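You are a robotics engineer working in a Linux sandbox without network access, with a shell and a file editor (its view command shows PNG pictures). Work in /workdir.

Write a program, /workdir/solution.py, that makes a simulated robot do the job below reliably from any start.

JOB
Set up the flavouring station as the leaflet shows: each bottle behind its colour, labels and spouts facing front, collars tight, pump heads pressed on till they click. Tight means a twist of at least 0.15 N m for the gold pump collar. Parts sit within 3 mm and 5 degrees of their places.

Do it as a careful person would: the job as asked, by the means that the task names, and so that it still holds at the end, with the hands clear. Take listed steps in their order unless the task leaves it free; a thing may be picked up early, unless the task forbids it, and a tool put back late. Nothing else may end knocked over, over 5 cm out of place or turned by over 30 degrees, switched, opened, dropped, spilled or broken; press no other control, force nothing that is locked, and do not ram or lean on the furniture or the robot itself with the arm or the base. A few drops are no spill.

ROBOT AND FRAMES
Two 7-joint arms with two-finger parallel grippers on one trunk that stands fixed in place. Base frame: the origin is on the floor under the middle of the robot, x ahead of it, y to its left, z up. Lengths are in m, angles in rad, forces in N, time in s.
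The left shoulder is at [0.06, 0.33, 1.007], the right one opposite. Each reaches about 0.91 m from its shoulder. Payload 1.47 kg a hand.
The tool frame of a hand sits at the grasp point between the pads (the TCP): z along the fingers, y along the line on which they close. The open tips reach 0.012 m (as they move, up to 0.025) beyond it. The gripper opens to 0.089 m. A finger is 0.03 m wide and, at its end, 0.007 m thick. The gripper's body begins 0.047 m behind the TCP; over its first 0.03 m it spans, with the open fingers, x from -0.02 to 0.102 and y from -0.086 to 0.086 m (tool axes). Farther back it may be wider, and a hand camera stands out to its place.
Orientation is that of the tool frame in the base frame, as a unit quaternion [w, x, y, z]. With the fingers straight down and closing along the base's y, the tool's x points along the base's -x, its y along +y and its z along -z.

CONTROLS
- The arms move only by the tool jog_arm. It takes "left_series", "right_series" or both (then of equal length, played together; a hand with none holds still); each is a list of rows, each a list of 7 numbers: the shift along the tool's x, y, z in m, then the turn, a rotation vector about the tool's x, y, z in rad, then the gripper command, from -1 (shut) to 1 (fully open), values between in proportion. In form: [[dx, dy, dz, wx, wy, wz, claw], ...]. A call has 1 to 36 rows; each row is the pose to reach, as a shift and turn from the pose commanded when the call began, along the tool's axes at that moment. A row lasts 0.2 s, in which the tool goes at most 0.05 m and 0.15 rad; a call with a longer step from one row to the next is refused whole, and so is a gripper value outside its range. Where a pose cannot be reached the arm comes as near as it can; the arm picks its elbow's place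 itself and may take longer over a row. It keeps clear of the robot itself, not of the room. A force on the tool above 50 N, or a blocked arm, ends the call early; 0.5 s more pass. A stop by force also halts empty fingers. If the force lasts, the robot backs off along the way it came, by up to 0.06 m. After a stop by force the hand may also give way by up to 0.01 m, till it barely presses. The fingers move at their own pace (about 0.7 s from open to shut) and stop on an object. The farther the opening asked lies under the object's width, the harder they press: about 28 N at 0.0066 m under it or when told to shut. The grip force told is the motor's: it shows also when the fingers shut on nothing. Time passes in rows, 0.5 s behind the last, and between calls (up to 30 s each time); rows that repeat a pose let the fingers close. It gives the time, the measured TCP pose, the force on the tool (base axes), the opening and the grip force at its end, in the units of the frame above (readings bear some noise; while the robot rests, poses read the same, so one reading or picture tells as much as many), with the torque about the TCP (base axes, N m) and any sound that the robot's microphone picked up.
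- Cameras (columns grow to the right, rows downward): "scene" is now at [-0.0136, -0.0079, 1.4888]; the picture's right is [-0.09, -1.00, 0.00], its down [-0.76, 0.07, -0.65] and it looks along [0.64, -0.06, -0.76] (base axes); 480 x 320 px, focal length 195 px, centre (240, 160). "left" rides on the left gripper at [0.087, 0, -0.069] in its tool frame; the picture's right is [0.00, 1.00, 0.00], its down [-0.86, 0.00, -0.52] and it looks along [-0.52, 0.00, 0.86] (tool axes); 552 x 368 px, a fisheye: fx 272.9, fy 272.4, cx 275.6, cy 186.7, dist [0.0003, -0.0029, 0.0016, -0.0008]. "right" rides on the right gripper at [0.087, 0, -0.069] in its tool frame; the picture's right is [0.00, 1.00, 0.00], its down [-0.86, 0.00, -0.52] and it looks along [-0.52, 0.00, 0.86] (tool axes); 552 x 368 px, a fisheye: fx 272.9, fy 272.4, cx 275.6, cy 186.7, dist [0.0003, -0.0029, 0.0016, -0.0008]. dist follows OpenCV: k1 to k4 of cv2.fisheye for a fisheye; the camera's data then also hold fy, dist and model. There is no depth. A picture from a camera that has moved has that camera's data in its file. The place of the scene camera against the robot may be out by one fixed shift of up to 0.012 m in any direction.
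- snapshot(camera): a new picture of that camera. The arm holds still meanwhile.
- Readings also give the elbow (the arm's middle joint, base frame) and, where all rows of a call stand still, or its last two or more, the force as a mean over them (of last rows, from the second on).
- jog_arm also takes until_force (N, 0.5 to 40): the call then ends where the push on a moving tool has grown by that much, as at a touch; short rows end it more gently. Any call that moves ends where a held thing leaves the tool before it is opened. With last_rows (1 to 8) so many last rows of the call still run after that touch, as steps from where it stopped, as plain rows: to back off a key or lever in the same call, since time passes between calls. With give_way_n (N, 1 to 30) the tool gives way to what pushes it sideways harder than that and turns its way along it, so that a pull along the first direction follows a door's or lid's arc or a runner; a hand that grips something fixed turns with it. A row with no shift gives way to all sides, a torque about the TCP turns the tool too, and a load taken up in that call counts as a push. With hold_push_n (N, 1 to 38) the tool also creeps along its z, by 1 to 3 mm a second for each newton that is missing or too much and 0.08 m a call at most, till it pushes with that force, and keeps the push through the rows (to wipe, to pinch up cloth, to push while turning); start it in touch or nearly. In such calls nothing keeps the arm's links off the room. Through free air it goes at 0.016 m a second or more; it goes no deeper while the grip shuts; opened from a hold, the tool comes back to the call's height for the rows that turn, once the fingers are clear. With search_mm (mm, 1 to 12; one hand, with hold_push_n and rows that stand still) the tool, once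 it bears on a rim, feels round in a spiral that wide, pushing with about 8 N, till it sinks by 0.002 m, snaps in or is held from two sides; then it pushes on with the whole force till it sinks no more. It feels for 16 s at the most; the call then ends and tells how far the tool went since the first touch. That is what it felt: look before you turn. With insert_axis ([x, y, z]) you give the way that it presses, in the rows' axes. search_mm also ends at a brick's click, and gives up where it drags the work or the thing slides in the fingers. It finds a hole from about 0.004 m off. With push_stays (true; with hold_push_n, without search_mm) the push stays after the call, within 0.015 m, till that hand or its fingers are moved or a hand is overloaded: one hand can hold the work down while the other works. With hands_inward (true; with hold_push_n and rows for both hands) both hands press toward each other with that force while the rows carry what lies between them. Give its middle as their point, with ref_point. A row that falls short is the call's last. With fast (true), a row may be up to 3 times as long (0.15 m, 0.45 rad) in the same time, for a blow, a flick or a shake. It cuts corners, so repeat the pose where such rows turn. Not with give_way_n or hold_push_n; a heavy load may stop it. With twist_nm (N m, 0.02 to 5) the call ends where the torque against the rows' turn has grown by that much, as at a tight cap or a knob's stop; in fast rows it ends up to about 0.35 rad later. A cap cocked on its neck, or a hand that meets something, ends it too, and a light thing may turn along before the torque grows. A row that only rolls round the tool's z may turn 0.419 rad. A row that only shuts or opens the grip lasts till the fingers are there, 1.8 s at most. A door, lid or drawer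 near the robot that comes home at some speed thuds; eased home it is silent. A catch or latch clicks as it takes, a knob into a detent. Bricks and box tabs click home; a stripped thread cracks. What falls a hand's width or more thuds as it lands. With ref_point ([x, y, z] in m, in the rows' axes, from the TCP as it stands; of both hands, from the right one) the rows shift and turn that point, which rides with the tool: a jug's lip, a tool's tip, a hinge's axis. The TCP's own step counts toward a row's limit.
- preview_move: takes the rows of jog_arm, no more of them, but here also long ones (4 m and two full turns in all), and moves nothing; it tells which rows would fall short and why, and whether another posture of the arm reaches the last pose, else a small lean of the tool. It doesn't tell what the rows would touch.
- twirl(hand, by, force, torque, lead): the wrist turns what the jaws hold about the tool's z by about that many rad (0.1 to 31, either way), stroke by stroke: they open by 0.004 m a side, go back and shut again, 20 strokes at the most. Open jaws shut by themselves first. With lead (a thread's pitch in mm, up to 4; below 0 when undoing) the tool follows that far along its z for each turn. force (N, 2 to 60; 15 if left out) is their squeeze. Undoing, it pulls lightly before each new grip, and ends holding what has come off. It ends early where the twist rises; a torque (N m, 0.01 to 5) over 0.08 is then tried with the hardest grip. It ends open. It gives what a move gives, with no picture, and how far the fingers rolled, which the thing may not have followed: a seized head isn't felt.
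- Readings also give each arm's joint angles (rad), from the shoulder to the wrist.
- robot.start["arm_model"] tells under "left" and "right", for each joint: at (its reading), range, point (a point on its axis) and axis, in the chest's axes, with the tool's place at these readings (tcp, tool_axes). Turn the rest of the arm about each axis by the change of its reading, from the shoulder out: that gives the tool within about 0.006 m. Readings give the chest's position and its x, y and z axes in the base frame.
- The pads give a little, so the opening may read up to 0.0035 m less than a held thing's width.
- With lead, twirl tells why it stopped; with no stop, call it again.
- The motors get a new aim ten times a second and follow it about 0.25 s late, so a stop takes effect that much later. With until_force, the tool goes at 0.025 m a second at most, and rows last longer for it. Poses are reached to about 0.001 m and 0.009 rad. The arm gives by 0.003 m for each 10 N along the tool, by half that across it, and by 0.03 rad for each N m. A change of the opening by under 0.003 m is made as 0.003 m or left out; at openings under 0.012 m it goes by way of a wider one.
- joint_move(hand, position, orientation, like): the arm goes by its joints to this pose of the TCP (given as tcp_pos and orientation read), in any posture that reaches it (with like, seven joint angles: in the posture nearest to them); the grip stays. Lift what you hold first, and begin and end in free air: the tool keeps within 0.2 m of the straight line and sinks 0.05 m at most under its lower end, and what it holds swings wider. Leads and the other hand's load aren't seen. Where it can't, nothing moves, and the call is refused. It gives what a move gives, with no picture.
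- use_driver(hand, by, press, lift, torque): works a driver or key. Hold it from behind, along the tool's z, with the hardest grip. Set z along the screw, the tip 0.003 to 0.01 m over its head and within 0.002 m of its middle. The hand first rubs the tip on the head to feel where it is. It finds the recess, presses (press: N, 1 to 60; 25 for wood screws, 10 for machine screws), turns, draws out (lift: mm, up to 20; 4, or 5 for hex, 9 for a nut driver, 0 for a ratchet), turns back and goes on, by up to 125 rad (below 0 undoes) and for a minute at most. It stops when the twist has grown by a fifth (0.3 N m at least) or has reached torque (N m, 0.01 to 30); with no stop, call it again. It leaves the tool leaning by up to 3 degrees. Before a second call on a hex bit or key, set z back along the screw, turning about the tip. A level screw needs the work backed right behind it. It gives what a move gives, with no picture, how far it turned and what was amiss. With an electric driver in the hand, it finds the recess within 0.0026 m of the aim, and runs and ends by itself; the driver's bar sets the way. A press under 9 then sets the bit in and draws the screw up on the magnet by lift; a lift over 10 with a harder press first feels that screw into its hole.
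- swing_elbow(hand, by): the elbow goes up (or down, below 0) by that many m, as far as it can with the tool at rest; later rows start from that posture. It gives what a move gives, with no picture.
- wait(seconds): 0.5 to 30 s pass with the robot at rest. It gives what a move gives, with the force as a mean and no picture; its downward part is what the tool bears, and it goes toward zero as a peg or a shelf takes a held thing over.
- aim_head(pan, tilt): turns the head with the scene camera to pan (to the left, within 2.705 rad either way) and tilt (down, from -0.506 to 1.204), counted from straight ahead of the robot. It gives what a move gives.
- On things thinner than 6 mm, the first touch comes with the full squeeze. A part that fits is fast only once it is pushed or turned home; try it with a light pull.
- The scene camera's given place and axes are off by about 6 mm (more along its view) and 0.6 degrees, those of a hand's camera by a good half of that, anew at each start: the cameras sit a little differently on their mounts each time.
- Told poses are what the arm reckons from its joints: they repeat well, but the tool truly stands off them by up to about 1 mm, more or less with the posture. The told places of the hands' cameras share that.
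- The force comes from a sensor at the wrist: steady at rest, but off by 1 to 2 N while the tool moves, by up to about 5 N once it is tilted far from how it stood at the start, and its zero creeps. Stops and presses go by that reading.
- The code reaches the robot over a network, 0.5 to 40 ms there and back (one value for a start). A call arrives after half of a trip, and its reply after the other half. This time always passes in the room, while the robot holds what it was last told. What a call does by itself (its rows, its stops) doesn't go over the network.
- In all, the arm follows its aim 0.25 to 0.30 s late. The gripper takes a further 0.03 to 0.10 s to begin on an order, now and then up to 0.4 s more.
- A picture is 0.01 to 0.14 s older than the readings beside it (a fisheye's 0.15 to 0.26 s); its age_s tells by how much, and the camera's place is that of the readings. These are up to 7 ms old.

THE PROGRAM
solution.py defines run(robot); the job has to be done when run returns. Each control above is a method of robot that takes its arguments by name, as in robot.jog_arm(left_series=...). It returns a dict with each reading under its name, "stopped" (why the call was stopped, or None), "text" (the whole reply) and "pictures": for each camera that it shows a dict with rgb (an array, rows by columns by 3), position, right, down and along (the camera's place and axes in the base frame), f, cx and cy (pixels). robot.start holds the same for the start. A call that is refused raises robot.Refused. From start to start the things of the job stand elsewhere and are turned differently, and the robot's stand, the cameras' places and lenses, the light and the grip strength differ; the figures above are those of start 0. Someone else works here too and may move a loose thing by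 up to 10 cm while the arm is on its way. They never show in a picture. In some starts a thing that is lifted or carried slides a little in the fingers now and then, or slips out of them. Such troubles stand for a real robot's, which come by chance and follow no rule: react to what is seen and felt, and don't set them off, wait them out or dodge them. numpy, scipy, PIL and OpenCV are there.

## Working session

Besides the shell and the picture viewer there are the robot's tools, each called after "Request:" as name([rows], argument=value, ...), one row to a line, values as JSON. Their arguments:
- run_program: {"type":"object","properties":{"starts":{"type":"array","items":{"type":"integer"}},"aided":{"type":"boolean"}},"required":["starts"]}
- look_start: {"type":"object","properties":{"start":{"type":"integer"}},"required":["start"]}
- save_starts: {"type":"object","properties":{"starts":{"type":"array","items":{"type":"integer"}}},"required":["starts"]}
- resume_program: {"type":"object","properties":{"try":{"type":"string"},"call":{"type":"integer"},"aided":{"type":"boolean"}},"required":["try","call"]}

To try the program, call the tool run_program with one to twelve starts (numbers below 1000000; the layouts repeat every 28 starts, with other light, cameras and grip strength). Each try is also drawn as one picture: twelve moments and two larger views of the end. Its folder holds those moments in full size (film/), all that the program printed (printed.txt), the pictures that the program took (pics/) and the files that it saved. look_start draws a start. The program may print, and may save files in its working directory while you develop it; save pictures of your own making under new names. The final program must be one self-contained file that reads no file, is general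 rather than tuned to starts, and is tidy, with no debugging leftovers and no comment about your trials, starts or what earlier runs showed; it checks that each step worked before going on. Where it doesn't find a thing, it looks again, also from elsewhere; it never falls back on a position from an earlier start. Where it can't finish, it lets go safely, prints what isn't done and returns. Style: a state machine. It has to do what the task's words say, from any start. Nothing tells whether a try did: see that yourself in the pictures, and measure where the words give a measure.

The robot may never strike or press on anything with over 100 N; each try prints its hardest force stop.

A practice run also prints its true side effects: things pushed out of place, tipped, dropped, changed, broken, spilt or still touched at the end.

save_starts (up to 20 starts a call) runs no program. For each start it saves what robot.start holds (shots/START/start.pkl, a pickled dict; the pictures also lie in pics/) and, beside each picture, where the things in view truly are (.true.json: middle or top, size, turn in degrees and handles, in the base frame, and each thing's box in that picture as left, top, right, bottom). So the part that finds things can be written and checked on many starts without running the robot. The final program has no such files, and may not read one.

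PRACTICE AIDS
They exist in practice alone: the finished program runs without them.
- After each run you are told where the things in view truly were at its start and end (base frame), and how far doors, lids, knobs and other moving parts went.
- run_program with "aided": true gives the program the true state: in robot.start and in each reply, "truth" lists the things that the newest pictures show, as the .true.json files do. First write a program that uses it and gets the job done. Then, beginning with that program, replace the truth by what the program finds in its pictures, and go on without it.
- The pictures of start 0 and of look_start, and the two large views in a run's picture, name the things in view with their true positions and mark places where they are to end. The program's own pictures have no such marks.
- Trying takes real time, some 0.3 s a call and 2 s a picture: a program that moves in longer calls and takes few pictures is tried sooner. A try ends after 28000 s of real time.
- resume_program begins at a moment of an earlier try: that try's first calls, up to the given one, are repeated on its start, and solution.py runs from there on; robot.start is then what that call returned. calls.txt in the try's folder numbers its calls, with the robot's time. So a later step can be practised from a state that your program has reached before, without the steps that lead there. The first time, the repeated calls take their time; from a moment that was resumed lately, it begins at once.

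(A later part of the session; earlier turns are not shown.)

```bash
cd /workdir && sed -n 380,730p src/p6_job.py
```

```text
        seat = self.seat(self.step, fast=False)
        return shifted(seat, self.stand[:3, :3] @ (-back * MM, 0, up * MM)) @ inverse(self.in_hand)

    def bring(self):
        """Carries the part to the stand, low over the table for as long as it can, and looks at its place."""
        arm, kind = self.arm, self.part.kind
        if kind in SETS:
            self.travel(self.over_seat(kind.seat[0] - BENCH[0], 60 - kind.seat[1]))
        self.travel(self.over_seat(kind.approach[0], kind.mouth + (20 if kind.corner else 24)))
        self.check_hold()
        view = arm.view()
        share, frame = self.see_stand(view)
        if share < 0.35 and not self.setbacks:
            raise Trouble("the stand is not where it was")
        if share > 0.65 and kind in BOTTLES.values():
            self.note_stand(frame)
        for back in kind.approach[1:]:
            arm.glide(self.over_seat(back, kind.mouth + 14))
            view = arm.view()
        self.see_target(view)
        return self.tuck if kind.corner else self.insert

    def hover(self, place):
        """Takes the held part to a pose near by, keeping to the higher of the two levels."""
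        arm = self.arm
        goal = place @ inverse(self.in_hand)
        rise = goal[2, 3] - arm.aim[2, 3]
        arm.go(shifted(arm.aim, rise * UP) if rise > 0 else shifted(goal, -rise * UP), goal, pace=0.02, within=0.8 * MM)
        self.check_hold()

    def dip(self, forward, aside):
        """Dips a near corner of a flat part into its recess, some mm off the two walls, feels for these,
        and lays the part level along them. Tells whether it went in."""
        arm, kind = self.arm, self.part.kind
        side = np.sign(ahead(arm.aim)[1]) or 1
        corner = np.array([-kind.corner[0], side * kind.corner[1], 0]) * MM

        def place(forward, aside, depth, pitch, roll):
            shift = np.array([forward, -side * aside, kind.mouth - depth]) * MM
            return self.target @ pose(shift) @ pivot(corner, turn(y=-pitch * DEG) @ turn(x=-side * roll * DEG))

        def jams(*stage):
            return arm.feel([place(*stage) @ inverse(self.in_hand)], 7, MM) or arm.rest()[2] > idle[2] + 2
        self.hover(place(forward, aside, -14, 10, 2.2))
        idle = arm.rest()
        way = not jams(forward, aside, 3.5, 10, 2.2) and arm.nudge(side * self.target[:3, 1], 2 * aside + 2)
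        if not way:
            return False
        aside -= way - 0.7
        way = not jams(forward, aside, 3.5, 10, 0) and arm.nudge(-self.target[:3, 0], 2 * forward + 2)
        if not way or jams(forward - way, aside, 3.5, 0, 0):
            return False
        arm.feel([place(forward - way + 0.7, aside + 0.5, depth, 0, 0) @ inverse(self.in_hand)
                  for depth in (4, kind.mouth + 3)], 4, MM)
        return self.height() < self.home * MM

    def tuck(self):
        if self.dip(3.5, 5) or self.dip(5.5, 9):
            return self.release
        raise Trouble(f"the {self.part.kind.name} does not go into its place")

    def takes_stem(self):
        """Presses lightly on the head; tells whether it sinks onto the pump's stem."""
        before = self.height()
        self.arm.lower(19 * MM, 26, MM)
        return self.arm.clicked or before - self.height() > 1.8 * MM

    def insert(self):
        """Lowers the part into its place; where it catches, lifts it a little and tries round about."""
        arm, kind = self.arm, self.part.kind
        clear = (kind.mouth + 24) * MM
        for x, y in PROBES:
            self.hover(shifted(self.target, (x * MM, y * MM, clear)))
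            if self.height() < 35 * MM or not arm.lower(self.height() - 22 * MM, 3.5, 3 * MM):
                arm.lower(self.height() + 6 * MM, 3.5, 1.5 * MM)
            self.check_hold()
            clear = self.height() + 6 * MM
            if self.height() < self.home * MM and (kind is not HEAD or self.takes_stem()):
                self.part.mounted = kind in (COLLAR, HEAD)
                self.part.frame = self.target
                return {COLLAR: self.regrip, HEAD: self.press}.get(kind, self.release)
        raise Trouble(f"the {kind.name} catches {self.height() / MM:.0f} mm above its place")

    def regrip(self):
        """Lets the collar settle on the neck, to take it anew in the grip that suits turning."""
        self.let_go()
        return self.locate

    def twist(self, axis):
        """The torque on the hand about the upright through a point."""
        return (self.arm.torque + np.cross(self.arm.tool[:3, 3] - axis, self.arm.force))[2]

    def holds_twist(self, axis, idle):
        """Turns on by single degrees; tells whether the twist at rest rises to that of a tight collar."""
        for _ in range(8):
            self.arm.rest()
            if self.twist(axis) - idle > TIGHT:
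                return True
            self.arm.play([pivot(axis, turn(z=-1 * DEG)) @ self.arm.aim])
        return False

    def tighten(self):
        """Screws the collar down stroke by stroke, the last turns slowly, till it is tight."""
        arm, collar = self.arm, self.part
        axis, most = collar.frame[:3, 3], collar.turned + 1.5 * THREAD_ANGLE

        def turned(tool, angle):
            """A tool pose screwed along the thread; below zero is on."""
            return shifted(pivot(axis, turn(z=angle)) @ tool, THREAD_LENGTH * angle / THREAD_ANGLE * UP)

        def sweep_to(tool, angle, pace):
            return [turned(tool, part) for part in np.linspace(0, angle, int(abs(angle) / pace) + 2)[1:]]
        while collar.turned < most:
            sunk = THREAD_LENGTH * min(collar.turned / THREAD_ANGLE, 1)
            collar.frame = pose(np.r_[axis[:2], self.seat(self.step, fast=False)[2, 3] - sunk])
            start = collar.frame @ self.grip
            back = heading(start @ inverse(arm.aim))
            if back > 5 * DEG:
                arm.fingers(COLLAR.opening * MM)
                arm.play(sweep_to(arm.aim, back, 7 * DEG))
            arm.go(start, within=MM)
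            arm.fingers(SHUT)
            self.check_hold()
            idle = self.twist(axis)
            pace = (6 if collar.turned + self.stroke < 0.93 * THREAD_ANGLE else 2) * DEG
            stop = arm.play(sweep_to(shifted(start, -0.8 * MM * UP), -self.stroke, pace), twist_nm=0.2)
            tight = stop and self.holds_twist(axis, idle)
            angle = heading(start @ inverse(arm.tool))
            if tight and collar.turned + angle < 0.8 * THREAD_ANGLE:
                arm.play(sweep_to(arm.aim, angle, 6 * DEG), twist_nm=0.5)
                raise Trouble("the collar binds before it is down")
            collar.turned += angle
            if tight:
                return self.release
        raise Trouble("the collar does not get tight")

    def press(self):
        """Presses the head on with the fingers that hold it."""
        arm = self.arm
        for _ in range(3):
            if not arm.clicked:
                arm.lower(8 * MM, 30, MM)
        clicked = arm.clicked
        arm.ease()
        if clicked:
            return self.release
        self.let_go()
        return self.push

    def push(self):
        """Presses on the top of a head with shut fingers, till it clicks or is found to be down."""
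        arm = self.arm
        top = pose(self.target[:2, 3].tolist() + [self.seat(self.step)[2, 3] + HEAD_HEIGHT], (self.target @ self.put)[:3, :3])
        down = top @ pose((14.5 * MM, 0, 2.1 * MM - finger_tip(SHUT)))
        self.travel(shifted(down, 35 * MM * UP))
        arm.fingers(SHUT)
        arm.go(shifted(down, 22 * MM * UP), within=MM)
        if not arm.lower(28 * MM, 3.5, 1.5 * MM):
            self.part.mounted = False
            raise Trouble("the head is not on the pump")
        for _ in range(6):
            if not arm.clicked and arm.force[2] < 45:
                arm.lower(10 * MM, 30, MM)
        home = arm.clicked or arm.tool[2, 3] < down[2, 3] + 2 * MM
        arm.ease()
        arm.go(shifted(arm.aim, 30 * MM * UP))
        if not home:
            raise Trouble("the head does not click")
        return self.tick_off

    def let_go(self):
        arm = self.arm
        arm.fingers(max(self.opening * MM, arm.asked))
        self.in_hand = None
        arm.play(arm.path([shifted(arm.aim, 50 * MM * UP)], 0.02))

    def release(self):
        self.part.frame = self.seat(self.step)
        self.let_go()
        return self.tick_off if self.part.mounted else self.verify

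    def verify(self):
        """Looks whether the part is in its place; in doubt, from other sides too."""
        arm, kind, seat = self.arm, self.part.kind, self.seat(self.step)
        others, direction = self.scene(self.part), ahead(arm.aim)
        for aside in (0, 1, -1):
            if kind.corner:
                view = self.look_at(seat[:3, 3] - (0.09, 0, 0), 0.24, (0, 60 * aside, 0))
                share, frame = fit([view], kind.solids, seat, (2, 2, 2, 0.5, 2, 1), others, (3, 2, 2))
            else:
                self.travel(lookout(arm, kind, seat, turn(z=20 * aside * DEG) @ direction))
                share, frame = self.recognise(arm.view(), kind, seat, 3 * MM, others)
            if share > 0.45 and distance(frame, seat) < 7 * MM and lean(frame) < 5 * DEG:
                return self.tick_off
        raise Trouble(f"the {kind.name} does not sit in its place")

    def tick_off(self):
        self.loose.remove(self.part)
        self.done.append(self.step)
        self.part = self.last = None
        self.setbacks, self.balks, self.tried = 0, 0, []
        for arm in self.arms:
            arm.handicap = 0
        return self.choose

    # -- states that follow a setback

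    def lay_down(self):
        """Lowers the held part at its refuge till it rests on something."""
        clear = (self.part.kind.lift[2] + 10) * MM + SLIDE
        self.travel(shifted(self.refuge, clear * UP))
        if self.arm.lower(clear + 6 * MM, 3.5, 2 * MM):
            self.arm.ease()
        self.part.frame = self.held

    def free_hand(self):
        """Sets down what is held, or notes where it was lost, and gets the fingers clear."""
        arm, part = self.arm, self.part
        if self.holding and not part.mounted:
            arm.rest()
            part.frame = self.held
            if arm.opening > MM:
                arm.play(arm.path([shifted(arm.aim, (arm.tool[2, 3] - arm.aim[2, 3] + 15 * MM) * UP)], 0.01))
                self.lay_down()
        if part:
            self.let_go()

    def recover(self):
        """Takes up the step afresh, with a new look at the stand and for the part."""
        if self.layout is None:
            return self.find_stand
        self.arm.handicap += 10 * (self.setbacks > 2)
        self.free_hand()
        part, self.part = self.part, None
        self.check_stand()
        if part is None:
            return self.choose if self.step is None or self.waiting(self.step[0]) else self.seek
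        if part.mounted:
            return self.choose
        self.forget(part)
        if not part.touched:
            self.survey(np.r_[self.last[:2], self.stand[2, 3]], [part.kind])
        return self.seek if self.missing(part.kind) else self.choose

    def forget(self, part):
        self.loose.remove(part)
        self.last = part.frame[:3, 3]

    def seek(self):
        """Looks for a part that may lie in any way: first where it was last, then all over the table.
        The more has been looked at, the less sure it needs to be of the best find."""
        kind, inspected, best = self.step[0], [], (0, None)
        bar = 0.6 if kind in BOTTLES.values() else 0.78
        for points in self.suspects(kind, self.zone(kind.zone) if self.last is None else self.last):
            bar = max(bar - 0.04, 0.45)
            for point in points:
                if best[0] < bar and all(np.linalg.norm(point - other) > 0.015 for other in inspected):
                    inspected.append(point)
                    best = max(best, self.inspect(kind, point), key=by_first)
            if best[0] >= bar:
                self.part = Part(kind, best[1], touched=True)
                self.loose.append(self.part)
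                return self.judge
        print(f"a {kind.name} is nowhere to be seen")
        return self.choose if self.waiting(kind) else self.give_up

    def judge(self):
        """Decides what to do with a part that has been found again. One that balks too often is taken another way."""
        part, kind = self.part, self.part.kind
        seat, angle = self.seat(self.step, fast=False), skew(kind, part.frame)
        x, y, z = part.frame[:3, 3]
        on_bench = abs(y - self.zone(BENCH)[1]) < 0.12
        rest = min(self.stand[2, 3] + np.multiply([0] if on_bench else [4, kind.rests], MM), key=lambda rest: abs(z - rest))
        if lean(part.frame) > (8 if kind is PAN else 5) * DEG:
            return self.pick_up
        if distance(part.frame, seat) < 4 * MM and abs(angle - skew(kind, seat)) < 4 * DEG:
            part.frame = self.target = seat
            part.mounted = kind in (COLLAR, HEAD)
            return self.choose if part.mounted else self.tick_off
        if abs(z - rest) < 4 * MM and abs(angle) < 30 * DEG and self.balks % 4 < 3 and (on_bench or kind is not PAN):
            part.frame = pose((x, y, rest), turn(z=angle))
            return self.choose
        return self.pick_up

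    def clasp(self, take):
        """Feels its way down to a tool pose and shuts the fingers, which get longer as they do so."""
        arm, part = self.arm, self.part
        clear = bounds(part.kind.solids, part.frame)[1][2] - foot(finger_shape(self.width * MM), take) + 10 * MM
        growth = (finger_tip(self.width * MM) - finger_tip(self.opening * MM)) * np.cos(tilt_of(take))
        self.travel(shifted(take, (clear + 20 * MM) * UP))
        arm.fingers(self.opening * MM)
        arm.go(shifted(take, clear * UP), within=MM)
        rise = 0
        if arm.lower(clear - 6 * MM, 5, 3 * MM) or arm.lower(growth + 8 * MM, 5, MM):
            arm.ease()
            rise = arm.tool[2, 3] + growth - take[2, 3]
        if rise > 7 * MM:
            raise Trouble(f"the fingers met something on the way to the {part.kind.name}")
        arm.go(shifted(take, rise * UP), pace=0.01)
        arm.fingers(SHUT)
        self.check_hold()

    def pick_up(self):
        """Takes a part as it lies and sets it down in a better way. A pump goes straight to its bottle."""
        part, kind, seat = self.part, self.part.kind, self.seat(self.step)
        self.setbacks += 1
        if self.setbacks > MOST_SETBACKS:
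            return self.give_up
        arm, take, land, self.width, settled = choose_regrasp(
            self.arms, kind, part.frame, self.bench[:3, 3], seat, cloud(self.scene(part)), self.tried)
        self.tried.append(take)
        self.opening = self.width + CLASP_PLAY
        self.take_arm(arm)
        self.clasp(take)
        self.in_hand = inverse(arm.tool) @ settled
        direct = kind is PUMP and lean(land @ self.in_hand) < 45 * DEG
        if direct:
            self.in_hand = self.in_hand @ pose(axes=turn(z=heading(seat) - heading(land @ self.in_hand)))
            self.home = SIDE_HOLD
        self.refuge = take if direct else land
        self.lift(kind.lift[2] * UP)
        if direct:
            return self.bring
        self.lay_down()
        self.let_go()
        self.forget(part)
        self.part = None
        return self.seek

    def give_up(self):
        for step in STEPS:
            if step not in self.done:
                print(f"not done: {title(step)}")
        try:
            self.free_hand()
            if self.layout is not None:
                self.park()
        except (Trouble, self.robot.Refused) as trouble:
            print(f"the hand is not clear: {trouble}")
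        return None

    def finish(self):
        self.park()
        return None


def run(robot):
    Station(robot).run()
```

```bash
cd /workdir; cat dev.py; cat mk.sh mkd.sh build.sh; ls; ls runs | tail -20
```

```text
from tools import *
import sol as S
from sol import *
np.set_printoptions(precision=2,suppress=True,linewidth=200)
def campose(p): return pose(p['position'],Rotation.from_matrix(np.array([p[k] for k in('right','down','along')]).T).as_matrix())
def told(P,h):
    L=[inverse(pose(p['tcp'],p['R']))@campose(p) for p in P if p['cam']==h]
    return L[0]@screw(np.mean([unscrew(inverse(L[0])@l) for l in L],0))
def view(p,T,M=None): return View(p,T,T if M is None else M,p['opening'])
def tpose(t):
    return pose([*t['centre'][:2],t['foot_top_z'][0]],turn(z=(t['yaw']+90)*DEG))
def find_t(P,name):
    out={}
    for p in P:
        for t in p['truth'] or []:
            if name in t['name']: out[tuple(t['centre'])]=t
    return list(out.values())
def draw(v,items,f=3,roi=None,gamma=0.8,reach=2):
    im=up(np.ascontiguousarray(v.rgb[:,:,::-1]),f); im=(255*(im/255.)**gamma).astype(np.uint8)
    allp=[]
    for solids,frame,others in items:
        o=Outline(v,solids,frame,others); off,c=o.measure(v,reach); allp.append(o.pixels)
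        for q,n,d,cc in zip(o.pixels,o.normals,off,c):
            a=((q+.5)*f-.5); col=(0,255,0) if cc>.5 and abs(d)<.5 else (0,255,255) if cc>.5 and abs(d)<1 else (0,0,255)
            cv2.circle(im,tuple((a*16).astype(int)),16,col,-1,cv2.LINE_AA,4)
    if roi=='auto':
        q=np.vstack(allp)
        if len(q):
            a=np.maximum(q.min(0)-15,0).astype(int); b=(q.max(0)+15).astype(int); im=im[a[1]*f:b[1]*f,a[0]*f:b[0]*f]
    elif roi: im=im[roi[1]*f:roi[3]*f,roi[0]*f:roi[2]*f]
    return im
from scipy.spatial import cKDTree
def bundle(sights,makers,dims,dsig,groups,reaches=(5,4,3,2,2,2)):
    """sights: (view,makerkey,arg,[group keys],place(*xs),others(*xs)); makers[key](dims,arg)->solids; groups: key->sigma array"""
    dims=dict(dims); names=list(dsig); idx={}; n=len(names)
    for k,s in groups.items(): idx[k]=np.arange(n,n+len(s)); n+=len(s)
    sig=np.r_[[dsig[k] for k in names],np.concatenate([np.array(s,float) for s in groups.values()])]
    x=np.zeros(n); d0=dict(dims)
    for reach in reaches:
        cur={**d0,**{k:d0[k]+x[i]*sig[i] for i,k in enumerate(names)}}
        cache={}; rows=[]
        for v,mk,arg,gs,place,others in sights:
            if (mk,arg) not in cache:
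                base=makers[mk](cur,arg); pert=[]
                P0=np.vstack([s.points for s in base]); T0=0
                for k in names:
                    sh=makers[mk]({**cur,k:cur[k]+0.1},arg); D=[]
                    for a,b in zip(base,sh):
                        dd=np.zeros_like(a.points)
                        if True:
                            _,j=cKDTree(np.c_[b.points,0.01*np.abs(b.marks[1])]).query(np.c_[a.points,0.01*np.abs(a.marks[1])])
                            dd=b.points[j]-a.points; dd-=(dd*b.marks[1][j]).sum(1)[:,None]*b.marks[1][j]; dd[np.linalg.norm(dd,axis=1)>0.0003]=0
                        D.append(dd/0.1)
                    pert.append(np.vstack(D))
                cache[mk,arg]=base,cKDTree(P0),pert
            base,tree,pert=cache[mk,arg]
            xs=lambda x:[x[idx[g]]*sig[idx[g]] for g in gs]
            F=place(*xs(x)); o=Outline(v,base,F,others(*xs(x)))
            if len(o.points)<5: continue
            off,c=o.measure(v,reach); j=tree.query(o.points)[1]
            f=lambda F,P:((v.pixels(carry(F,P))-o.pixels)*o.normals).sum(1)
            cols=[];J=[]
            for i,k in enumerate(names): cols.append(i); J.append(f(F,o.points+pert[i][j]*0.01)/0.01*sig[i])
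            for g in gs:
                for i in idx[g]:
                    y=x.copy(); y[i]+=0.01; cols.append(i); J.append(f(place(*xs(y)),o.points)/0.01)
            rows.append((np.array(cols),np.array(J).T,-off,c*min(1,40/len(c))/.09,mk))
        x0=x.copy()
        for scale in (reach,reach/2,reach/4,reach/4):
            H=np.eye(n); g=np.zeros(n); st={}
            for cols,J,r,w,mk in rows:
                e=r+J@(x-x0)[cols]; ww=w/(1+(e/scale)**2)**2
                H[np.ix_(cols,cols)]+=J.T@(ww[:,None]*J); g[cols]+=J.T@(ww*(J@x0[cols]-r)); st.setdefault(mk,[]).append(np.abs(e[w>0]))
            x=np.linalg.solve(H,g)
    sd=np.sqrt(np.diag(np.linalg.inv(H)))*sig
    print({k:'%.2f±%.2f'%(d0[k]+x[i]*sig[i],sd[i]) for i,k in enumerate(names)})
    print({k:(round(np.median(np.concatenate(e)),2),round((np.concatenate(e)<1).mean(),2)) for k,e in st.items()})
    return {**d0,**{k:d0[k]+x[i]*sig[i] for i,k in enumerate(names)}},{k:x[i]*sig[i] for k,i in idx.items()}
def loadrun(name):
    import glob
    P=sum((pickle.load(open(f,'rb')) for f in sorted(glob.glob(f'runs/{name}/pics*.pkl'),key=lambda f:(len(f),f))),[])
    for p in P: p['rgb']=cv2.imdecode(p['rgb'],1)
    return P
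def pview(p): return View(p,p['told'],p['mount'],round(p['opening'],4))
KINDS={k.name:k for k in [PAN,GRATE,PUMP,COLLAR,HEAD,*BOTTLES.values()]}
def show(name,idx,out='v/a.png',n=2,f=1.5):
    P=loadrun(name); cv2.imwrite(out,grid([up(bgr(P[i]),f) for i in idx],n))
_C=['orange','green','red','blue']; OLD=[(PAN,None),(GRATE,None)]+[(BOTTLES[c],c) for c in _C]+[(k,c) for k in SETS for c in _C]
def pscene(p):
    st=Station.__new__(Station); st.stand=p['stand']; st.layout=p.get('layout',p['stand']); st.done=[(KINDS[i[0]],i[1]) if type(i) is tuple else OLD[i] for i in p['done']]; st.loose=[Part(KINDS[n],f) for n,f in p['loose']]; st.part=st.in_hand=None
    return st
def crop(v,kind,frame,others=(),size=260,marks=True):
    f=4; c=v.pixels(carry(inverse(v.camera)@frame,np.mean(bounds(kind.solids,np.eye(4)),0))); lo,hi=bounds(kind.solids,np.eye(4))
    r=int(0.62*(hi-lo).max()*v.focal[0]/np.linalg.norm(frame[:3,3]-v.camera[:3,3]))+8
    im=draw(v,[(kind.solids,inverse(v.camera)@frame,v.relative(others))] if marks else [],f=f)
    im=cv2.copyMakeBorder(im,600,600,600,600,0); x,y=(np.clip(c,0,v.size)*f+600).astype(int); r=min(r*f,590)
    return cv2.resize(im[y-r:y+r,x-r:x+r],(size,size),interpolation=cv2.INTER_AREA)
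#!/bin/sh
cd /workdir && ./build.sh && cat sol.py hooks.py > solution.py && python3 -c "import solution"
#!/bin/sh
# drill build: ./mkd.sh 'Drill.ODDS=...; Drill.SEED=1'
cd /workdir && ./build.sh && cat sol.py hooks.py drill.py > solution.py && echo "$1" >> solution.py; python3 -c "import solution"
#!/bin/sh
cd /workdir && cat src/p[0-9]*.py > ${1:-sol.py}
a1.py
a2.py
a3.py
a4.py
a5.py
a6.py
a7.py
a8.py
an1.py
an2.py
an3.py
an4.py
an5.py
an6.py
build.sh
dev.py
dl.sh
drill.py
e1.py
e2.py
e3.py
e4.py
e5.py
exp1.py
exp2.py
hooks.py
lg.sh
lib0.py
lib1.py
log.txt
m2.py
mk.sh
mkd.sh
mock.py
pics
runs
s1.py
s10.py
s11.py
s12.py
s13.py
s2.py
s3.py
s4.py
s5.py
s6.py
s7.py
s8.py
s9.py
shots
sol.py
solution.py
src
start0
t1.py
t10.py
t11.py
t12.py
t13.py
t14.py
t15.py
t16.py
t17.py
t18.py
t19.py
t2.py
t20.py
t21.py
t22.py
t23.py
t24.py
t25.py
t26.py
t3.py
t4.py
t5.py
t6.py
t7.py
t8.py
t9.py
t_order.py
tools.py
v
018_start1
018_start10
018_start19
018_start2
019_start0
019_start10
019_start19
019_start5
020_start100
020_start101
020_start102
020_start103
020_start104
020_start105
020_start106
020_start107
020_start108
020_start109
020_start110
020_start111
```

```bash
cd /workdir && for s in 101 104 107 108; do echo "== $s"; cat runs/020_start$s/printed.txt | head -30; done; cat a2.py; cat a5.py; cat /tmp/ed1.py
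```

```text
== 101
273 tuck: the grate does not go into its place
688 insert: the blue bottle catches 34 mm above its place
787 pick_up: the fingers met something on the way to the blue bottle
1529 pick_up: the fingers met something on the way to the blue bottle
1712 pick_up: the fingers do not hold the blue bottle
1966 pick_up: the fingers met something on the way to the blue bottle
1966 not done: blue bottle
1966 not done: red bottle
1966 not done: green bottle
1966 not done: orange bottle
1966 not done: pump on the orange bottle
1966 not done: pump on the green bottle
1966 not done: pump on the red bottle
1966 not done: pump on the blue bottle
1966 not done: collar on the blue bottle
1966 not done: collar on the red bottle
1966 not done: collar on the green bottle
1966 not done: collar on the orange bottle
1966 not done: head on the blue bottle
1966 not done: head on the red bottle
1966 not done: head on the green bottle
1966 not done: head on the orange bottle
done 2 of 18 clock 1975.7
== 104
280 tuck: the grate does not go into its place
577 close_in: the blue bottle has been moved
607 grasp: the left hand was stopped: stopped in row 6 (left hand): the held thing left the tool; the commanded po
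613 recover: the left hand was stopped: stopped (left hand): the held thing left the tool; the commanded pose is n
659 pick_up: no hand gets at the blue bottle as it lies
934 pick_up: the fingers do not hold the blue bottle
1337 pick_up: no hand gets at the blue bottle as it lies
1508 pick_up: no hand gets at the blue bottle as it lies
1755 pick_up: no hand gets at the blue bottle as it lies
1755 not done: blue bottle
1755 not done: red bottle
1755 not done: green bottle
1755 not done: orange bottle
1755 not done: pump on the orange bottle
1755 not done: pump on the green bottle
1755 not done: pump on the red bottle
1755 not done: pump on the blue bottle
1755 not done: collar on the blue bottle
1755 not done: collar on the red bottle
1755 not done: collar on the green bottle
1755 not done: collar on the orange bottle
1755 not done: head on the blue bottle
1755 not done: head on the red bottle
1755 not done: head on the green bottle
1755 not done: head on the orange bottle
done 2 of 18 clock 1773.0
== 107
172 tuck: the drip pan does not go into its place
471 insert: the blue bottle catches 39 mm above its place
523 pick_up: no hand gets at the blue bottle as it lies
744 pick_up: the fingers do not hold the blue bottle
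885 pick_up: the fingers do not hold the blue bottle
1133 pick_up: the fingers do not hold the blue bottle
1663 pick_up: the fingers do not hold the blue bottle
1788 not done: blue bottle
1788 not done: red bottle
1788 not done: green bottle
1788 not done: orange bottle
1788 not done: pump on the orange bottle
1788 not done: pump on the green bottle
1788 not done: pump on the red bottle
1788 not done: pump on the blue bottle
1788 not done: collar on the blue bottle
1788 not done: collar on the red bottle
1788 not done: collar on the green bottle
1788 not done: collar on the orange bottle
1788 not done: head on the blue bottle
1788 not done: head on the red bottle
1788 not done: head on the green bottle
1788 not done: head on the orange bottle
done 2 of 18 clock 1813.8
== 108
439 insert: the red bottle catches 34 mm above its place
1053 pick_up: the fingers met something on the way to the red bottle
1139 pick_up: the fingers met something on the way to the red bottle
1227 pick_up: the fingers met something on the way to the red bottle
1690 not done: red bottle
1690 not done: green bottle
1690 not done: orange bottle
1690 not done: pump on the orange bottle
1690 not done: pump on the green bottle
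1690 not done: pump on the red bottle
1690 not done: pump on the blue bottle
1690 not done: collar on the blue bottle
1690 not done: collar on the red bottle
1690 not done: collar on the green bottle
1690 not done: collar on the orange bottle
1690 not done: head on the blue bottle
1690 not done: head on the red bottle
1690 not done: head on the green bottle
1690 not done: head on the orange bottle
done 3 of 18 clock 1712.9
import re,sys,glob
for d in sorted(glob.glob('runs/%s_*'%sys.argv[1])):
    L=open(d+'/log.txt').read().split('\n'); out=[]; cur=None; tilt=''
    for l in L:
        m=re.match(r'  part .* (left|right) tilt (\d+)',l)
        if m: tilt=m[1][0]+m[2]
        if re.match('[A-Z]',l):
            cur=None
            if l.startswith('INSERT') and sys.argv[2] in l.split(',')[0]: cur=[l.split("'")[3][0]+':'+tilt]; out.append(cur)
        elif cur is not None and 'until_force' in l and 'stopped' in l:
            m=re.search(r'\[([^\]]*)\] F \[([^\]]*)\]',l); cur.append('%.0f'%float(m[1].split()[2]))
    print(d[-3:],' | '.join(' '.join(c) for c in out))
import re,sys,numpy as np
np.set_printoptions(precision=1,suppress=True,linewidth=200)
# compact digest of dips
for run in sys.argv[1:]:
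    L=open('runs/%s/log.txt'%run).read().split('\n'); on=False; prev=None; line=''
    for l in L:
        if re.match('[A-Z]',l):
            on=l.startswith('TUCK')
            if on: print(run[-3:],l[:14])
            continue
        if not on: continue
        m=re.search(r'n=(\d+) (\{.*\})? *\[([^\]]*)\] F \[([^\]]*)\] T (\S+) (\S+) (\S+)',l)
        if m:
            n=int(m[1]); p=np.array(m[3].split(),float); F=np.array(m[4].split(),float); T=np.array(m.groups()[4:7],float)
            if m[2]:
                if prev is None: p0,F0,T0=last; prev=1
                line+=' | feel%s z%.1f'%('!' if 'stopped' in l else '',p[2]-p0[2]); k=0
            elif prev and n==4: k+=1; lastn=(p-p0,F-F0,T-T0)
            if prev and (m[2] or n!=4) and 'lastn' in dir() and lastn: line=line[:line.rfind(' | feel')] +' nudge->%s F%s T%s'%(lastn[0][:2],lastn[1],(lastn[2]*100).round().astype(int))+line[line.rfind(' | feel'):] if m[2] else line+' nudge->%s F%s T%s'%(lastn[0][:2],lastn[1],(lastn[2]*100).round().astype(int)); lastn=None
            if prev and n==3 and not m[2] and abs(F[2]-F0[2])>.6: line+=' Fz%.1f'%(F[2]-F0[2])
            last=(p,F,T)
        elif l.startswith('  dip'):
            if 'lastn' in dir() and lastn: line+=' nudge->%s F%s T%s'%(lastn[0][:2],lastn[1],(lastn[2]*100).round().astype(int)); lastn=None
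            print('  ',re.sub(' +',' ',line),l); line=''; prev=None
import re
def sub(path, old, new):
    s=open(path).read(); assert s.count(old)==1, (path, old, s.count(old)); open(path,'w').write(s.replace(old,new))
def between(path, a, b, new):
    s=open(path).read(); i=s.index(a); j=s.index(b,i) if b else len(s); open(path,'w').write(s[:i]+new+s[j:])
```

```bash
cd /workdir && cat hooks.py drill.py; cat s12.py; cat a3.py; cat mock.py | head -120
```

```text
# ======== development hooks (not part of the final program)
import pickle as _pk, time as _tm, traceback as _tb
np.set_printoptions(precision=1, suppress=True, linewidth=220)
_LOG = open('log.txt', 'w'); _PICS = []; _ST = {'state': '', 'truth': [], 'clock': 0, 'n': 0}
_print = print
def _log(*a): _print(*a, file=_LOG, flush=True)
def print(*a):
    _log('!!', *a)
    if 'Drill' not in globals() or 'DRILL' in str(a[0]): _print('%.0f' % _ST['clock'], ' '.join(map(str, a))[:110])
class _Proxy:
    def __init__(s, r): s._r = r; s.start = r.start; s.Refused = r.Refused
    def __getattr__(s, k):
        def call(**kw):
            r = getattr(s._r, k)(**kw); _ST['n'] += 1; _ST['clock'] = r.get('clock', _ST['clock'])
            if k == 'snapshot':
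                _ST['truth'] = r.get('truth') or []; S = _ST['S']; arm = S.arms[kw['camera'] == 'right']
                p = dict(r['pictures'][kw['camera']]); p.update(tag=_ST['state'], note=_ST.get('note'), layout=S.layout, step=S.step and STEPS.index(S.step), cam=kw['camera'], truth=r.get('truth'), tcp=arm.tool[:3, 3], R=arm.tool[:3, :3], opening=arm.opening,
                    told=arm.mount_told, mount=arm.mount, stand=S.stand, in_hand=S.in_hand, done=[(d[0].name, d[1]) for d in S.done], loose=[(q.kind.name, q.frame) for q in S.loose], part=S.part and (S.part.kind.name, S.part.frame))
                p['rgb'] = cv2.imencode('.png', p['rgb'])[1]; _PICS.append(p); _log('  #%d pic %d' % (_ST['n'], len(_PICS) - 1))
            else:
                h = kw.get('hand') or ('left' if 'left_series' in kw else 'right')
                _log('  #%d %.1f %s %s n=%d %s' % (_ST['n'], _ST['clock'], k[:4], h[0], len(kw.get(h + '_series', [])), {a: b for a, b in kw.items() if a in ('until_force', 'twist_nm', 'hold_push_n', 'search_mm')} or ''),
                     np.array(r[h + '_tcp_pos']) * 1e3, 'F', np.array(r[h + '_wrist_force']), 'T %.2f %.2f %.2f' % tuple(r[h + '_ft_torque']), 'op %.1f' % (r[h + '_opening'] * 1e3), 'J', np.array(r[h + '_joint angles']), (r['stopped'] or '')[:14] if 'changed by as much' in (r['stopped'] or '') else (r['stopped'] or '')[:250], r.get('heard') or '', *['%s=%s' % (a, str(b)[:200]) for a, b in r.items() if not a.startswith(('left_', 'right_', 'chest', 'head pan')) and a not in ('clock', 'stopped', 'text', 'pictures', 'truth', 'heard')])
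            return r
        return call
_NAMES = {'drip pan': 'drip pan', 'grate': 'grate', 'orange bottle': 'caramel', 'green bottle': 'mint', 'red bottle': 'cherry', 'blue bottle': 'blueberry', 'pump': 'tube', 'collar': 'collar', 'head': 'head', 'stand': 'syrup stand'}
def _cmp(name, solids, F):
    P = carry(F, np.vstack([s.points for s in solids])); L = np.vstack([s.points for s in solids]); c = carry(F, (L.min(0) + L.max(0)) / 2)
    T = [t for t in _ST['truth'] if _NAMES[name] in t['name']]
    if not T: return '-'
    t = min(T, key=lambda t: np.linalg.norm(c - t['centre']))
    return '%s dyaw %.1f tilt %.1f/%s' % ((c - t['centre']) * 1e3, (heading(F) / DEG - t['yaw'] - 90 + 180) % 360 - 180, lean(F) / DEG, t['tilt'])
def _wrap(name):
    f = getattr(Station, name)
    def g(s, *a, **kw):
        old = _ST['state']; _ST['state'] = name; t = _tm.process_time()
        if not a and name != 'lay_down': _log(name.upper(), s.step and (s.step[0].name, s.step[1]))
        if name in ('inspect', 'look_twice'): _ST['note'] = a[1]
        try: r = f(s, *a, **kw)
        finally: _ST['state'] = old
        if name in ('calibrate', 'check_stand', 'note_stand'): _log('  stand', _cmp('stand', STAND, s.stand), *([np.r_[unscrew(q.mount_error)[:3] * 1e3, unscrew(q.mount_error)[3:] / DEG] for q in s.arms] if name == 'calibrate' else []))
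        if name == 'survey': _log('  known', [(q.kind.name[:6], (q.frame[:2, 3] * 1e3).round().tolist()) for q in s.loose if q.kind in a[1]])
        if name == 'dip': _log('  dip', r, 'height %.1f' % (s.height() * 1e3))
        if name == 'takes_stem': _log('  takes', r, 'height %.1f' % (s.height() * 1e3))
        if name == 'see_stand' and s.holding: _log('  carried', _cmp(s.part.kind.name, s.part.kind.solids, s.held))
        if name == 'see_target': _log('  target', (s.target - s.seat(s.step))[:3, 3] * 1e3, _cmp('pump', PUMP.solids, shifted(s.seat((PUMP, s.step[1])), (s.target - s.seat(s.step))[:3, 3])) if s.step[0] in (COLLAR, HEAD) else '')
        if name == 'locate': _log('  part', s.part.kind.name, _cmp(s.part.kind.name, s.part.kind.solids, s.part.frame), s.arm.name, 'tilt %.0f yaw %.0f' % (np.arccos(-s.grip[2, 2]) / DEG, np.arctan2(*ahead(s.grip)[1::-1]) / DEG))
        if name == 'close_in': _log('  seen', _cmp(s.part.kind.name, s.part.kind.solids, s.part.frame))
        if name == 'grasp' and s.holding and _ST['truth']: s.arm.snapshot(); _log('  lifted', _cmp(s.part.kind.name, s.part.kind.solids, s.held))
        if name == 'inspect': _log('  inspected', a[1] * 1e3, 'share %.2f' % r[0], 'at', carry(inverse(s.stand), carry(r[1], a[0].patch[2] * MM * UP)) * 1e3, 'z', (r[1][:3, 2] * 100).round(), 'x', (r[1][:3, 0] * 100).round(), _cmp(a[0].name, a[0].solids, r[1]))
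        if name == 'lay_down': _log('  laid', 'lean %.0f heading %.0f foot %.1f' % (lean(s.held) / DEG, heading(s.held) / DEG, 1e3 * (foot(s.part.kind.solids, s.held) - s.stand[2, 3])))
        if name == 'tighten': _log('  turned %.0f' % (s.part.turned / DEG))
        if name in ('insert', 'tuck'): _log('  height %.1f' % (s.height() * 1e3))
        if name == 'verify': _log('  placed', s.step[0].name, _cmp(s.step[0].name, s.step[0].solids, s.seat(s.step)))
        if _tm.process_time() - t > 3: _log('  cpu', name, round(_tm.process_time() - t, 1))
        return r
    g.__name__ = name; setattr(Station, name, g)
for _n in 'find_stand calibrate choose locate close_in grasp bring tuck regrip insert tighten press release finish see_stand note_stand check_stand survey dip takes_stem push see_target verify recover give_up seek judge pick_up clasp inspect lay_down look_twice'.split():
    if hasattr(Station, _n): _wrap(_n)
_fit = fit
def fit(view, solids, *a, **k):
    r = _fit(view, solids, *a, **k)
    if _ST['state'] in ('see_stand', 'see_target', 'locate', 'close_in', 'verify'): _log('  share %.2f' % r[0])
    return r
_regrasp = choose_regrasp
def choose_regrasp(arms, kind, frame, *a):
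    r = arm, take, land, width, settled = _regrasp(arms, kind, frame, *a); d = lambda T: 'yaw %.0f tilt %.0f' % (np.arctan2(*ahead(T)[1::-1]) / DEG, np.arctan2(T[:3, 2] @ ahead(T), -T[2, 2]) / DEG); L = land @ inverse(take) @ settled
    _log('  plan', arm.name, 'w', width, d(take), '->', d(land), 'lean %.0f heading %.0f' % (lean(L) / DEG, heading(L) / DEG)); return r
def run(robot):
    S = _ST['S'] = globals().get('Drill', Station)(_Proxy(robot))
    try: S.run()
    except Exception: _log(_tb.format_exc()); _print(_tb.format_exc()[-600:])
    finally: [_pk.dump(_PICS[i:i + 60], open('pics%d.pkl' % (i // 60), 'wb')) for i in range(0, len(_PICS), 60)]; _print('done', len(S.done), 'of', len(STEPS), 'clock', _ST['clock'])


# ======== drop drill (development only): the whole job, with parts let fall on the way
class Drill(Station):
    ODDS = dict(n=.6, g=.6, b=.3, p=.5, c=.35, h=.5); TIGHTEN = True
    def __init__(s, robot):
        super().__init__(robot)
        s.rng = np.random.default_rng(int(abs(robot.start['left_tcp_pos'][0] + robot.start['right_tcp_pos'][1]) * 1e4) + s.SEED)
        s.drops = [st for st, w in zip(STEPS, 'ngbbbbppppcccchhhh') if s.rng.uniform() < s.ODDS[w]]
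        s.skipped, s.fuse, s.open_case = [], None, False
        for arm in s.arms: s.patch(arm)
    SEED = 0
    step = property(lambda s: next((st for st in STEPS if st not in s.done and st not in s.skipped), None))
    def patch(s, arm):
        plain = arm.hop
        def hop(goal, joints):
            if s.fuse is not None and s.holding:
                d = distance(arm.tool, goal)
                if d > s.fuse:
                    q = arm.joints + (joints - arm.joints) * max(s.fuse - 0.03, 0) / d; s.fuse = None; s.drops.remove(s.step); s.open_case = True
                    plain(arm.chain.forward(q)[0], q); way = unit(goal[:3, 3] - arm.aim[:3, 3]) * min(0.04, distance(goal, arm.aim))
                    _log('DROP', title(s.step), carry(inverse(s.stand), s.held[:3, 3]) * 1e3)
                    arm.play([shifted(arm.aim, way * k / 3) for k in (1, 2, 3, 3)], [arm.opening + 0.012] * 4); arm.rest(); arm.fingers(SHUT)
                    raise Trouble('drill drop')
                s.fuse -= d
            plain(goal, joints)
        arm.hop = hop
    def bring(s):
        s.fuse = s.rng.uniform(0, 0.5 if s.step[0] in SETS else 0.4) if s.step in s.drops else None
        try: return Station.bring(s)
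        finally: s.fuse = None
    def regrip(s): return Station.regrip(s) if s.TIGHTEN else s.release
    def tick_off(s):
        if s.open_case: print('DRILL OK', title(s.step), s.setbacks)
        s.open_case = False
        return Station.tick_off(s)
    def seek(s):
        r = Station.seek(s)
        return s.give_up if r == s.choose else r
    def give_up(s):
        if s.step is None or s.layout is None: return None
        try: s.free_hand()
        except Exception as e: print('free', e)
        print('DRILL FAILED', title(s.step), s.setbacks); i = STEPS.index(s.step)
        s.skipped += STEPS[:2] if i == 0 else [s.step] if i == 1 else [q for q in STEPS[i:] if q[1] == s.step[1]]
        if s.part in s.loose: s.part.kind = copy(s.part.kind)
        s.part = s.last = s.in_hand = None; s.setbacks, s.balks, s.tried, s.open_case = 0, 0, [], False
        for a in s.arms: a.handicap = 0
        return s.choose
from dev import *
import sys,time
C=pickle.load(open('v/strays.pkl','rb'))
for run,i,name,t,p,q in C[int(sys.argv[1])::2]:
    if len(sys.argv)>2 and sys.argv[2] not in name: continue
    kind=KINDS[name]; V=[pview(p),pview(q)]; t0=time.time()
    sh,F=find_pose(V,kind,p['note'],pscene(p).scene(),p['stand'][2,3]); lo,hi=bounds(kind.solids,np.eye(4)); e=(carry(F,(lo+hi)/2)-t['centre'])*1e3
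    bad=np.linalg.norm(e)>5 or abs(lean(F)/DEG-t['tilt'])>8
    print(run[2:].replace('_start','/'),i,name[:6],'%.2f'%sh,'%.0f/%d'%(lean(F)/DEG,t['tilt']),'%.0fs'%(time.time()-t0),'BAD %s'%e.round() if bad else '',end='; ',flush=True)
from dev import *
import sys
run=sys.argv[1]; P=loadrun(run)
idx=[k for k,p in enumerate(P) if p['tag']=='look_twice']
print([(k,(carry(inverse(P[k]['stand']),P[k]['note'])*1e3).round().astype(int).tolist()) for k in idx[::2]][:14])
sel=list(map(int,sys.argv[2:]))
if sel: cv2.imwrite('v/a.png',grid([bgr(P[i]) for i in sel],3))
# kinematic dry run: no pictures, truth stands in for vision
from dev import *
import sys,time
class Robot:
    class Refused(Exception): pass
    def __init__(s,st):
        s.start=pickle.load(open('shots/%d/start.pkl'%st,'rb')); s.r={k:v for k,v in s.start.items()}; s.r['stopped']=None
        s.ch={h:Chain(s.start['arm_model'][h],s.start['chest position']) for h in('left','right')}
        s.q={h:np.array(s.start[h+'_joint angles']) for h in s.ch}; s.cmd={h:s.ch[h].forward(s.q[h])[0] for h in s.ch}
        s.n=s.hops=0; s.warn=[]; s.S=None; s.elb=0
    def out(s,h):
        T=s.ch[h].forward(s.q[h])[0]; x,y,z,w=Rotation.from_matrix(T[:3,:3]).as_quat(); s.n+=1
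        s.r.update({h+'_tcp_pos':T[:3,3],h+'_orientation':[w,x,y,z],h+'_joint angles':s.q[h]})
        q=s.q[h]; s.elb=max(s.elb,(1 if h=='left' else -1)*np.sin(q[0])*np.sin(q[1])*.293)
        if np.abs(q[:6:2]).max()>2 and s.S.layout is not None or abs(q[6])>2.97: s.w('limit %s'%q)
        return dict(s.r)
    def w(s,t): s.warn.append('%s %s %s'%(s.S.step and title(s.S.step),s.S.state,t))
    def joint_move(s,hand,position,orientation,like):
        w,x,y,z=orientation; G=pose(position,Rotation.from_quat([x,y,z,w]).as_matrix()); c=s.ch[hand]; like=np.array(like)
        if distance(c.forward(like)[0],G)>.002: s.w('unreach %s'%G[:3,3])
        if like[3]<.42 or like[3]>2.92: s.w('J4 %s %s'%(G[:3,3],like))
        A=c.forward(s.q[hand])[0]; F=[c.forward(s.q[hand]+t*(like-s.q[hand]))[0] for t in(.25,.5,.75)]
        dev=max(distance(a,b) for a,b in zip(F,between(A,G,(.25,.5,.75))))
        if dev>.012 and s.S.layout is not None: s.w('dev %.0f %s %s'%(dev*1e3,s.q[hand],like))
        s.q[hand]=like; s.cmd[hand]=G; s.hops+=1; s.r['stopped']=None; return s.out(hand)
    def jog_arm(s,**k):
        h='left' if 'left_series' in k else 'right'; c=s.ch[h]; C=s.cmd[h]; q0=s.q[h]; prev=np.eye(4); s.r['stopped']=None; s.r['heard']=''
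        for row in k[h+'_series']:
            d=unscrew(inverse(prev)@screw(np.array(row[:6]))); prev=screw(np.array(row[:6]))
            if np.linalg.norm(d[:3])>.05 or np.linalg.norm(d[3:])>.15: s.w('long row')
            G=C@prev; q=s.q[h]
            for _ in range(8):
                T,J=c.forward(q); e=np.r_[G[:3,3]-T[:3,3],unscrew(G@inverse(T))[3:]]
                q=q+J.T@np.linalg.solve(J@J.T+1e-5*np.eye(6),e)
            if np.abs(q-s.q[h]).max()>.35: s.w('race %.2f %s'%(np.abs(q-s.q[h]).max(),q))
            s.q[h]=q
        s.cmd[h]=G; op=(row[6]+1)/2*FULL_OPENING; S=s.S
        s.r[h+'_opening']=op if op>0 else S.part.kind.width*MM
        s.r[h+'_ft_torque']=[0,0,0]
        if S.state=='press' and len(S.done)!=15 or S.state=='push' and k.get('until_force')==30: s.r['heard']='snap'
        if S.state=='push' and k.get('until_force')==3.5: s.r['stopped']='touch'
        if 'twist_nm' in k and S.part.turned>1000*DEG: s.r['stopped']='twist'; s.r[h+'_ft_torque']=[0,0,.3]
        return s.out(h)
class M(Station):
    def run(s):
        state=s.find_stand
        while state: s.state=state.__name__; state=state()
    def search_stand(s,v,c): return 1,s.true_stand
    def calibrate(s):
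        for arm in s.arms:
            s.take_arm(arm)
            for a in (-32,0,32): arm.glide(arm.facing(carry(s.stand,(-.02,0,.02)),.3,a*DEG))
        s.layout=s.stand
        for kinds in ([PUMP],list(BOTTLES.values())): s.survey(s.zone(kinds[0].zone),kinds)
        return s.choose
    def spot(s,v,kind,c): s.loose+=[p for p in s.all if p.kind is kind]
    def recognise(s,v,k,f,r,o): return 1,f
    def holds_twist(s,a,i): return True
    def takes_stem(s): Station.takes_stem(s); return True
    tl=[]
    def grasp(s):
        s.tl=s.tl+[s.arm.name[0]+'%.0f'%(tilt_of(s.grip)/DEG)+('/%.0f'%(s.stroke/DEG) if s.part.mounted else '')]
        return Station.grasp(s)
_h=Chain.way
def way(c,a,g):
    p=_h(c,a,g)
    if p is None: r.w('noway %s'%g[:3,3])
    elif len(p)>9: r.w('fallback %d %s %s'%(len(p),a,p[-1]))
    return p
Chain.way=way
S.fit=lambda v,so,f,*a,**k:(1,f)
S.in_sight=lambda *a:True
Arm.nudge=lambda s,d,most:(s.play([shifted(s.aim,d*(most/2)*MM)]),most/2)[1]
Arm.view=lambda s,p=None:None
for st in map(int,sys.argv[1:]):
    T=truth(st); g=lambda n:sorted([t for t in T if n in t['name']],key=lambda t:-t['centre'][1])
    loose=[Part(PAN,tpose(g('drip pan')[0])),Part(GRATE,tpose(g('grate')[0]))]
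    for c,n in zip(reversed(POCKETS),('caramel','mint','cherry','blueberry')): loose.append(Part(BOTTLES[c],tpose(g(n)[0])))
    loose+=[Part(PUMP,tpose(t)) for t in g('tube')]+[Part(COLLAR,tpose(t)) for t in g('collar')]+[Part(HEAD,shifted(tpose(t),(-.0455,0,0))) for t in g('collar')]
    for q in loose:
        if abs(heading(q.frame))>2: q.frame=q.frame@pose(axes=turn(z=np.pi))
    tg=g('grate')[0]['tilt']
    if tg>3: loose[1].frame=loose[1].frame@pose((0,0,.007))@pose(axes=turn(y=-tg*DEG*(1 if st%4 else -1)))
    if st%2: loose[0].frame=shifted(loose[0].frame,(.03,0,0))
    r=Robot(st); m=r.S=M(r); m.all=loose; m.true_stand=tpose(g('syrup stand')[0]); t0=time.time()
    try: m.run()
    except Trouble as e: r.w('TROUBLE %s'%e)
    print(st,m.true_stand[:2,3],'gt',tg,'done',len(m.done),'calls',r.n,'hops',r.hops,'elbow out %.2f'%r.elb,' '.join(m.tl)); [print('   '+w,flush=True) for w in r.warn[:4]]
```

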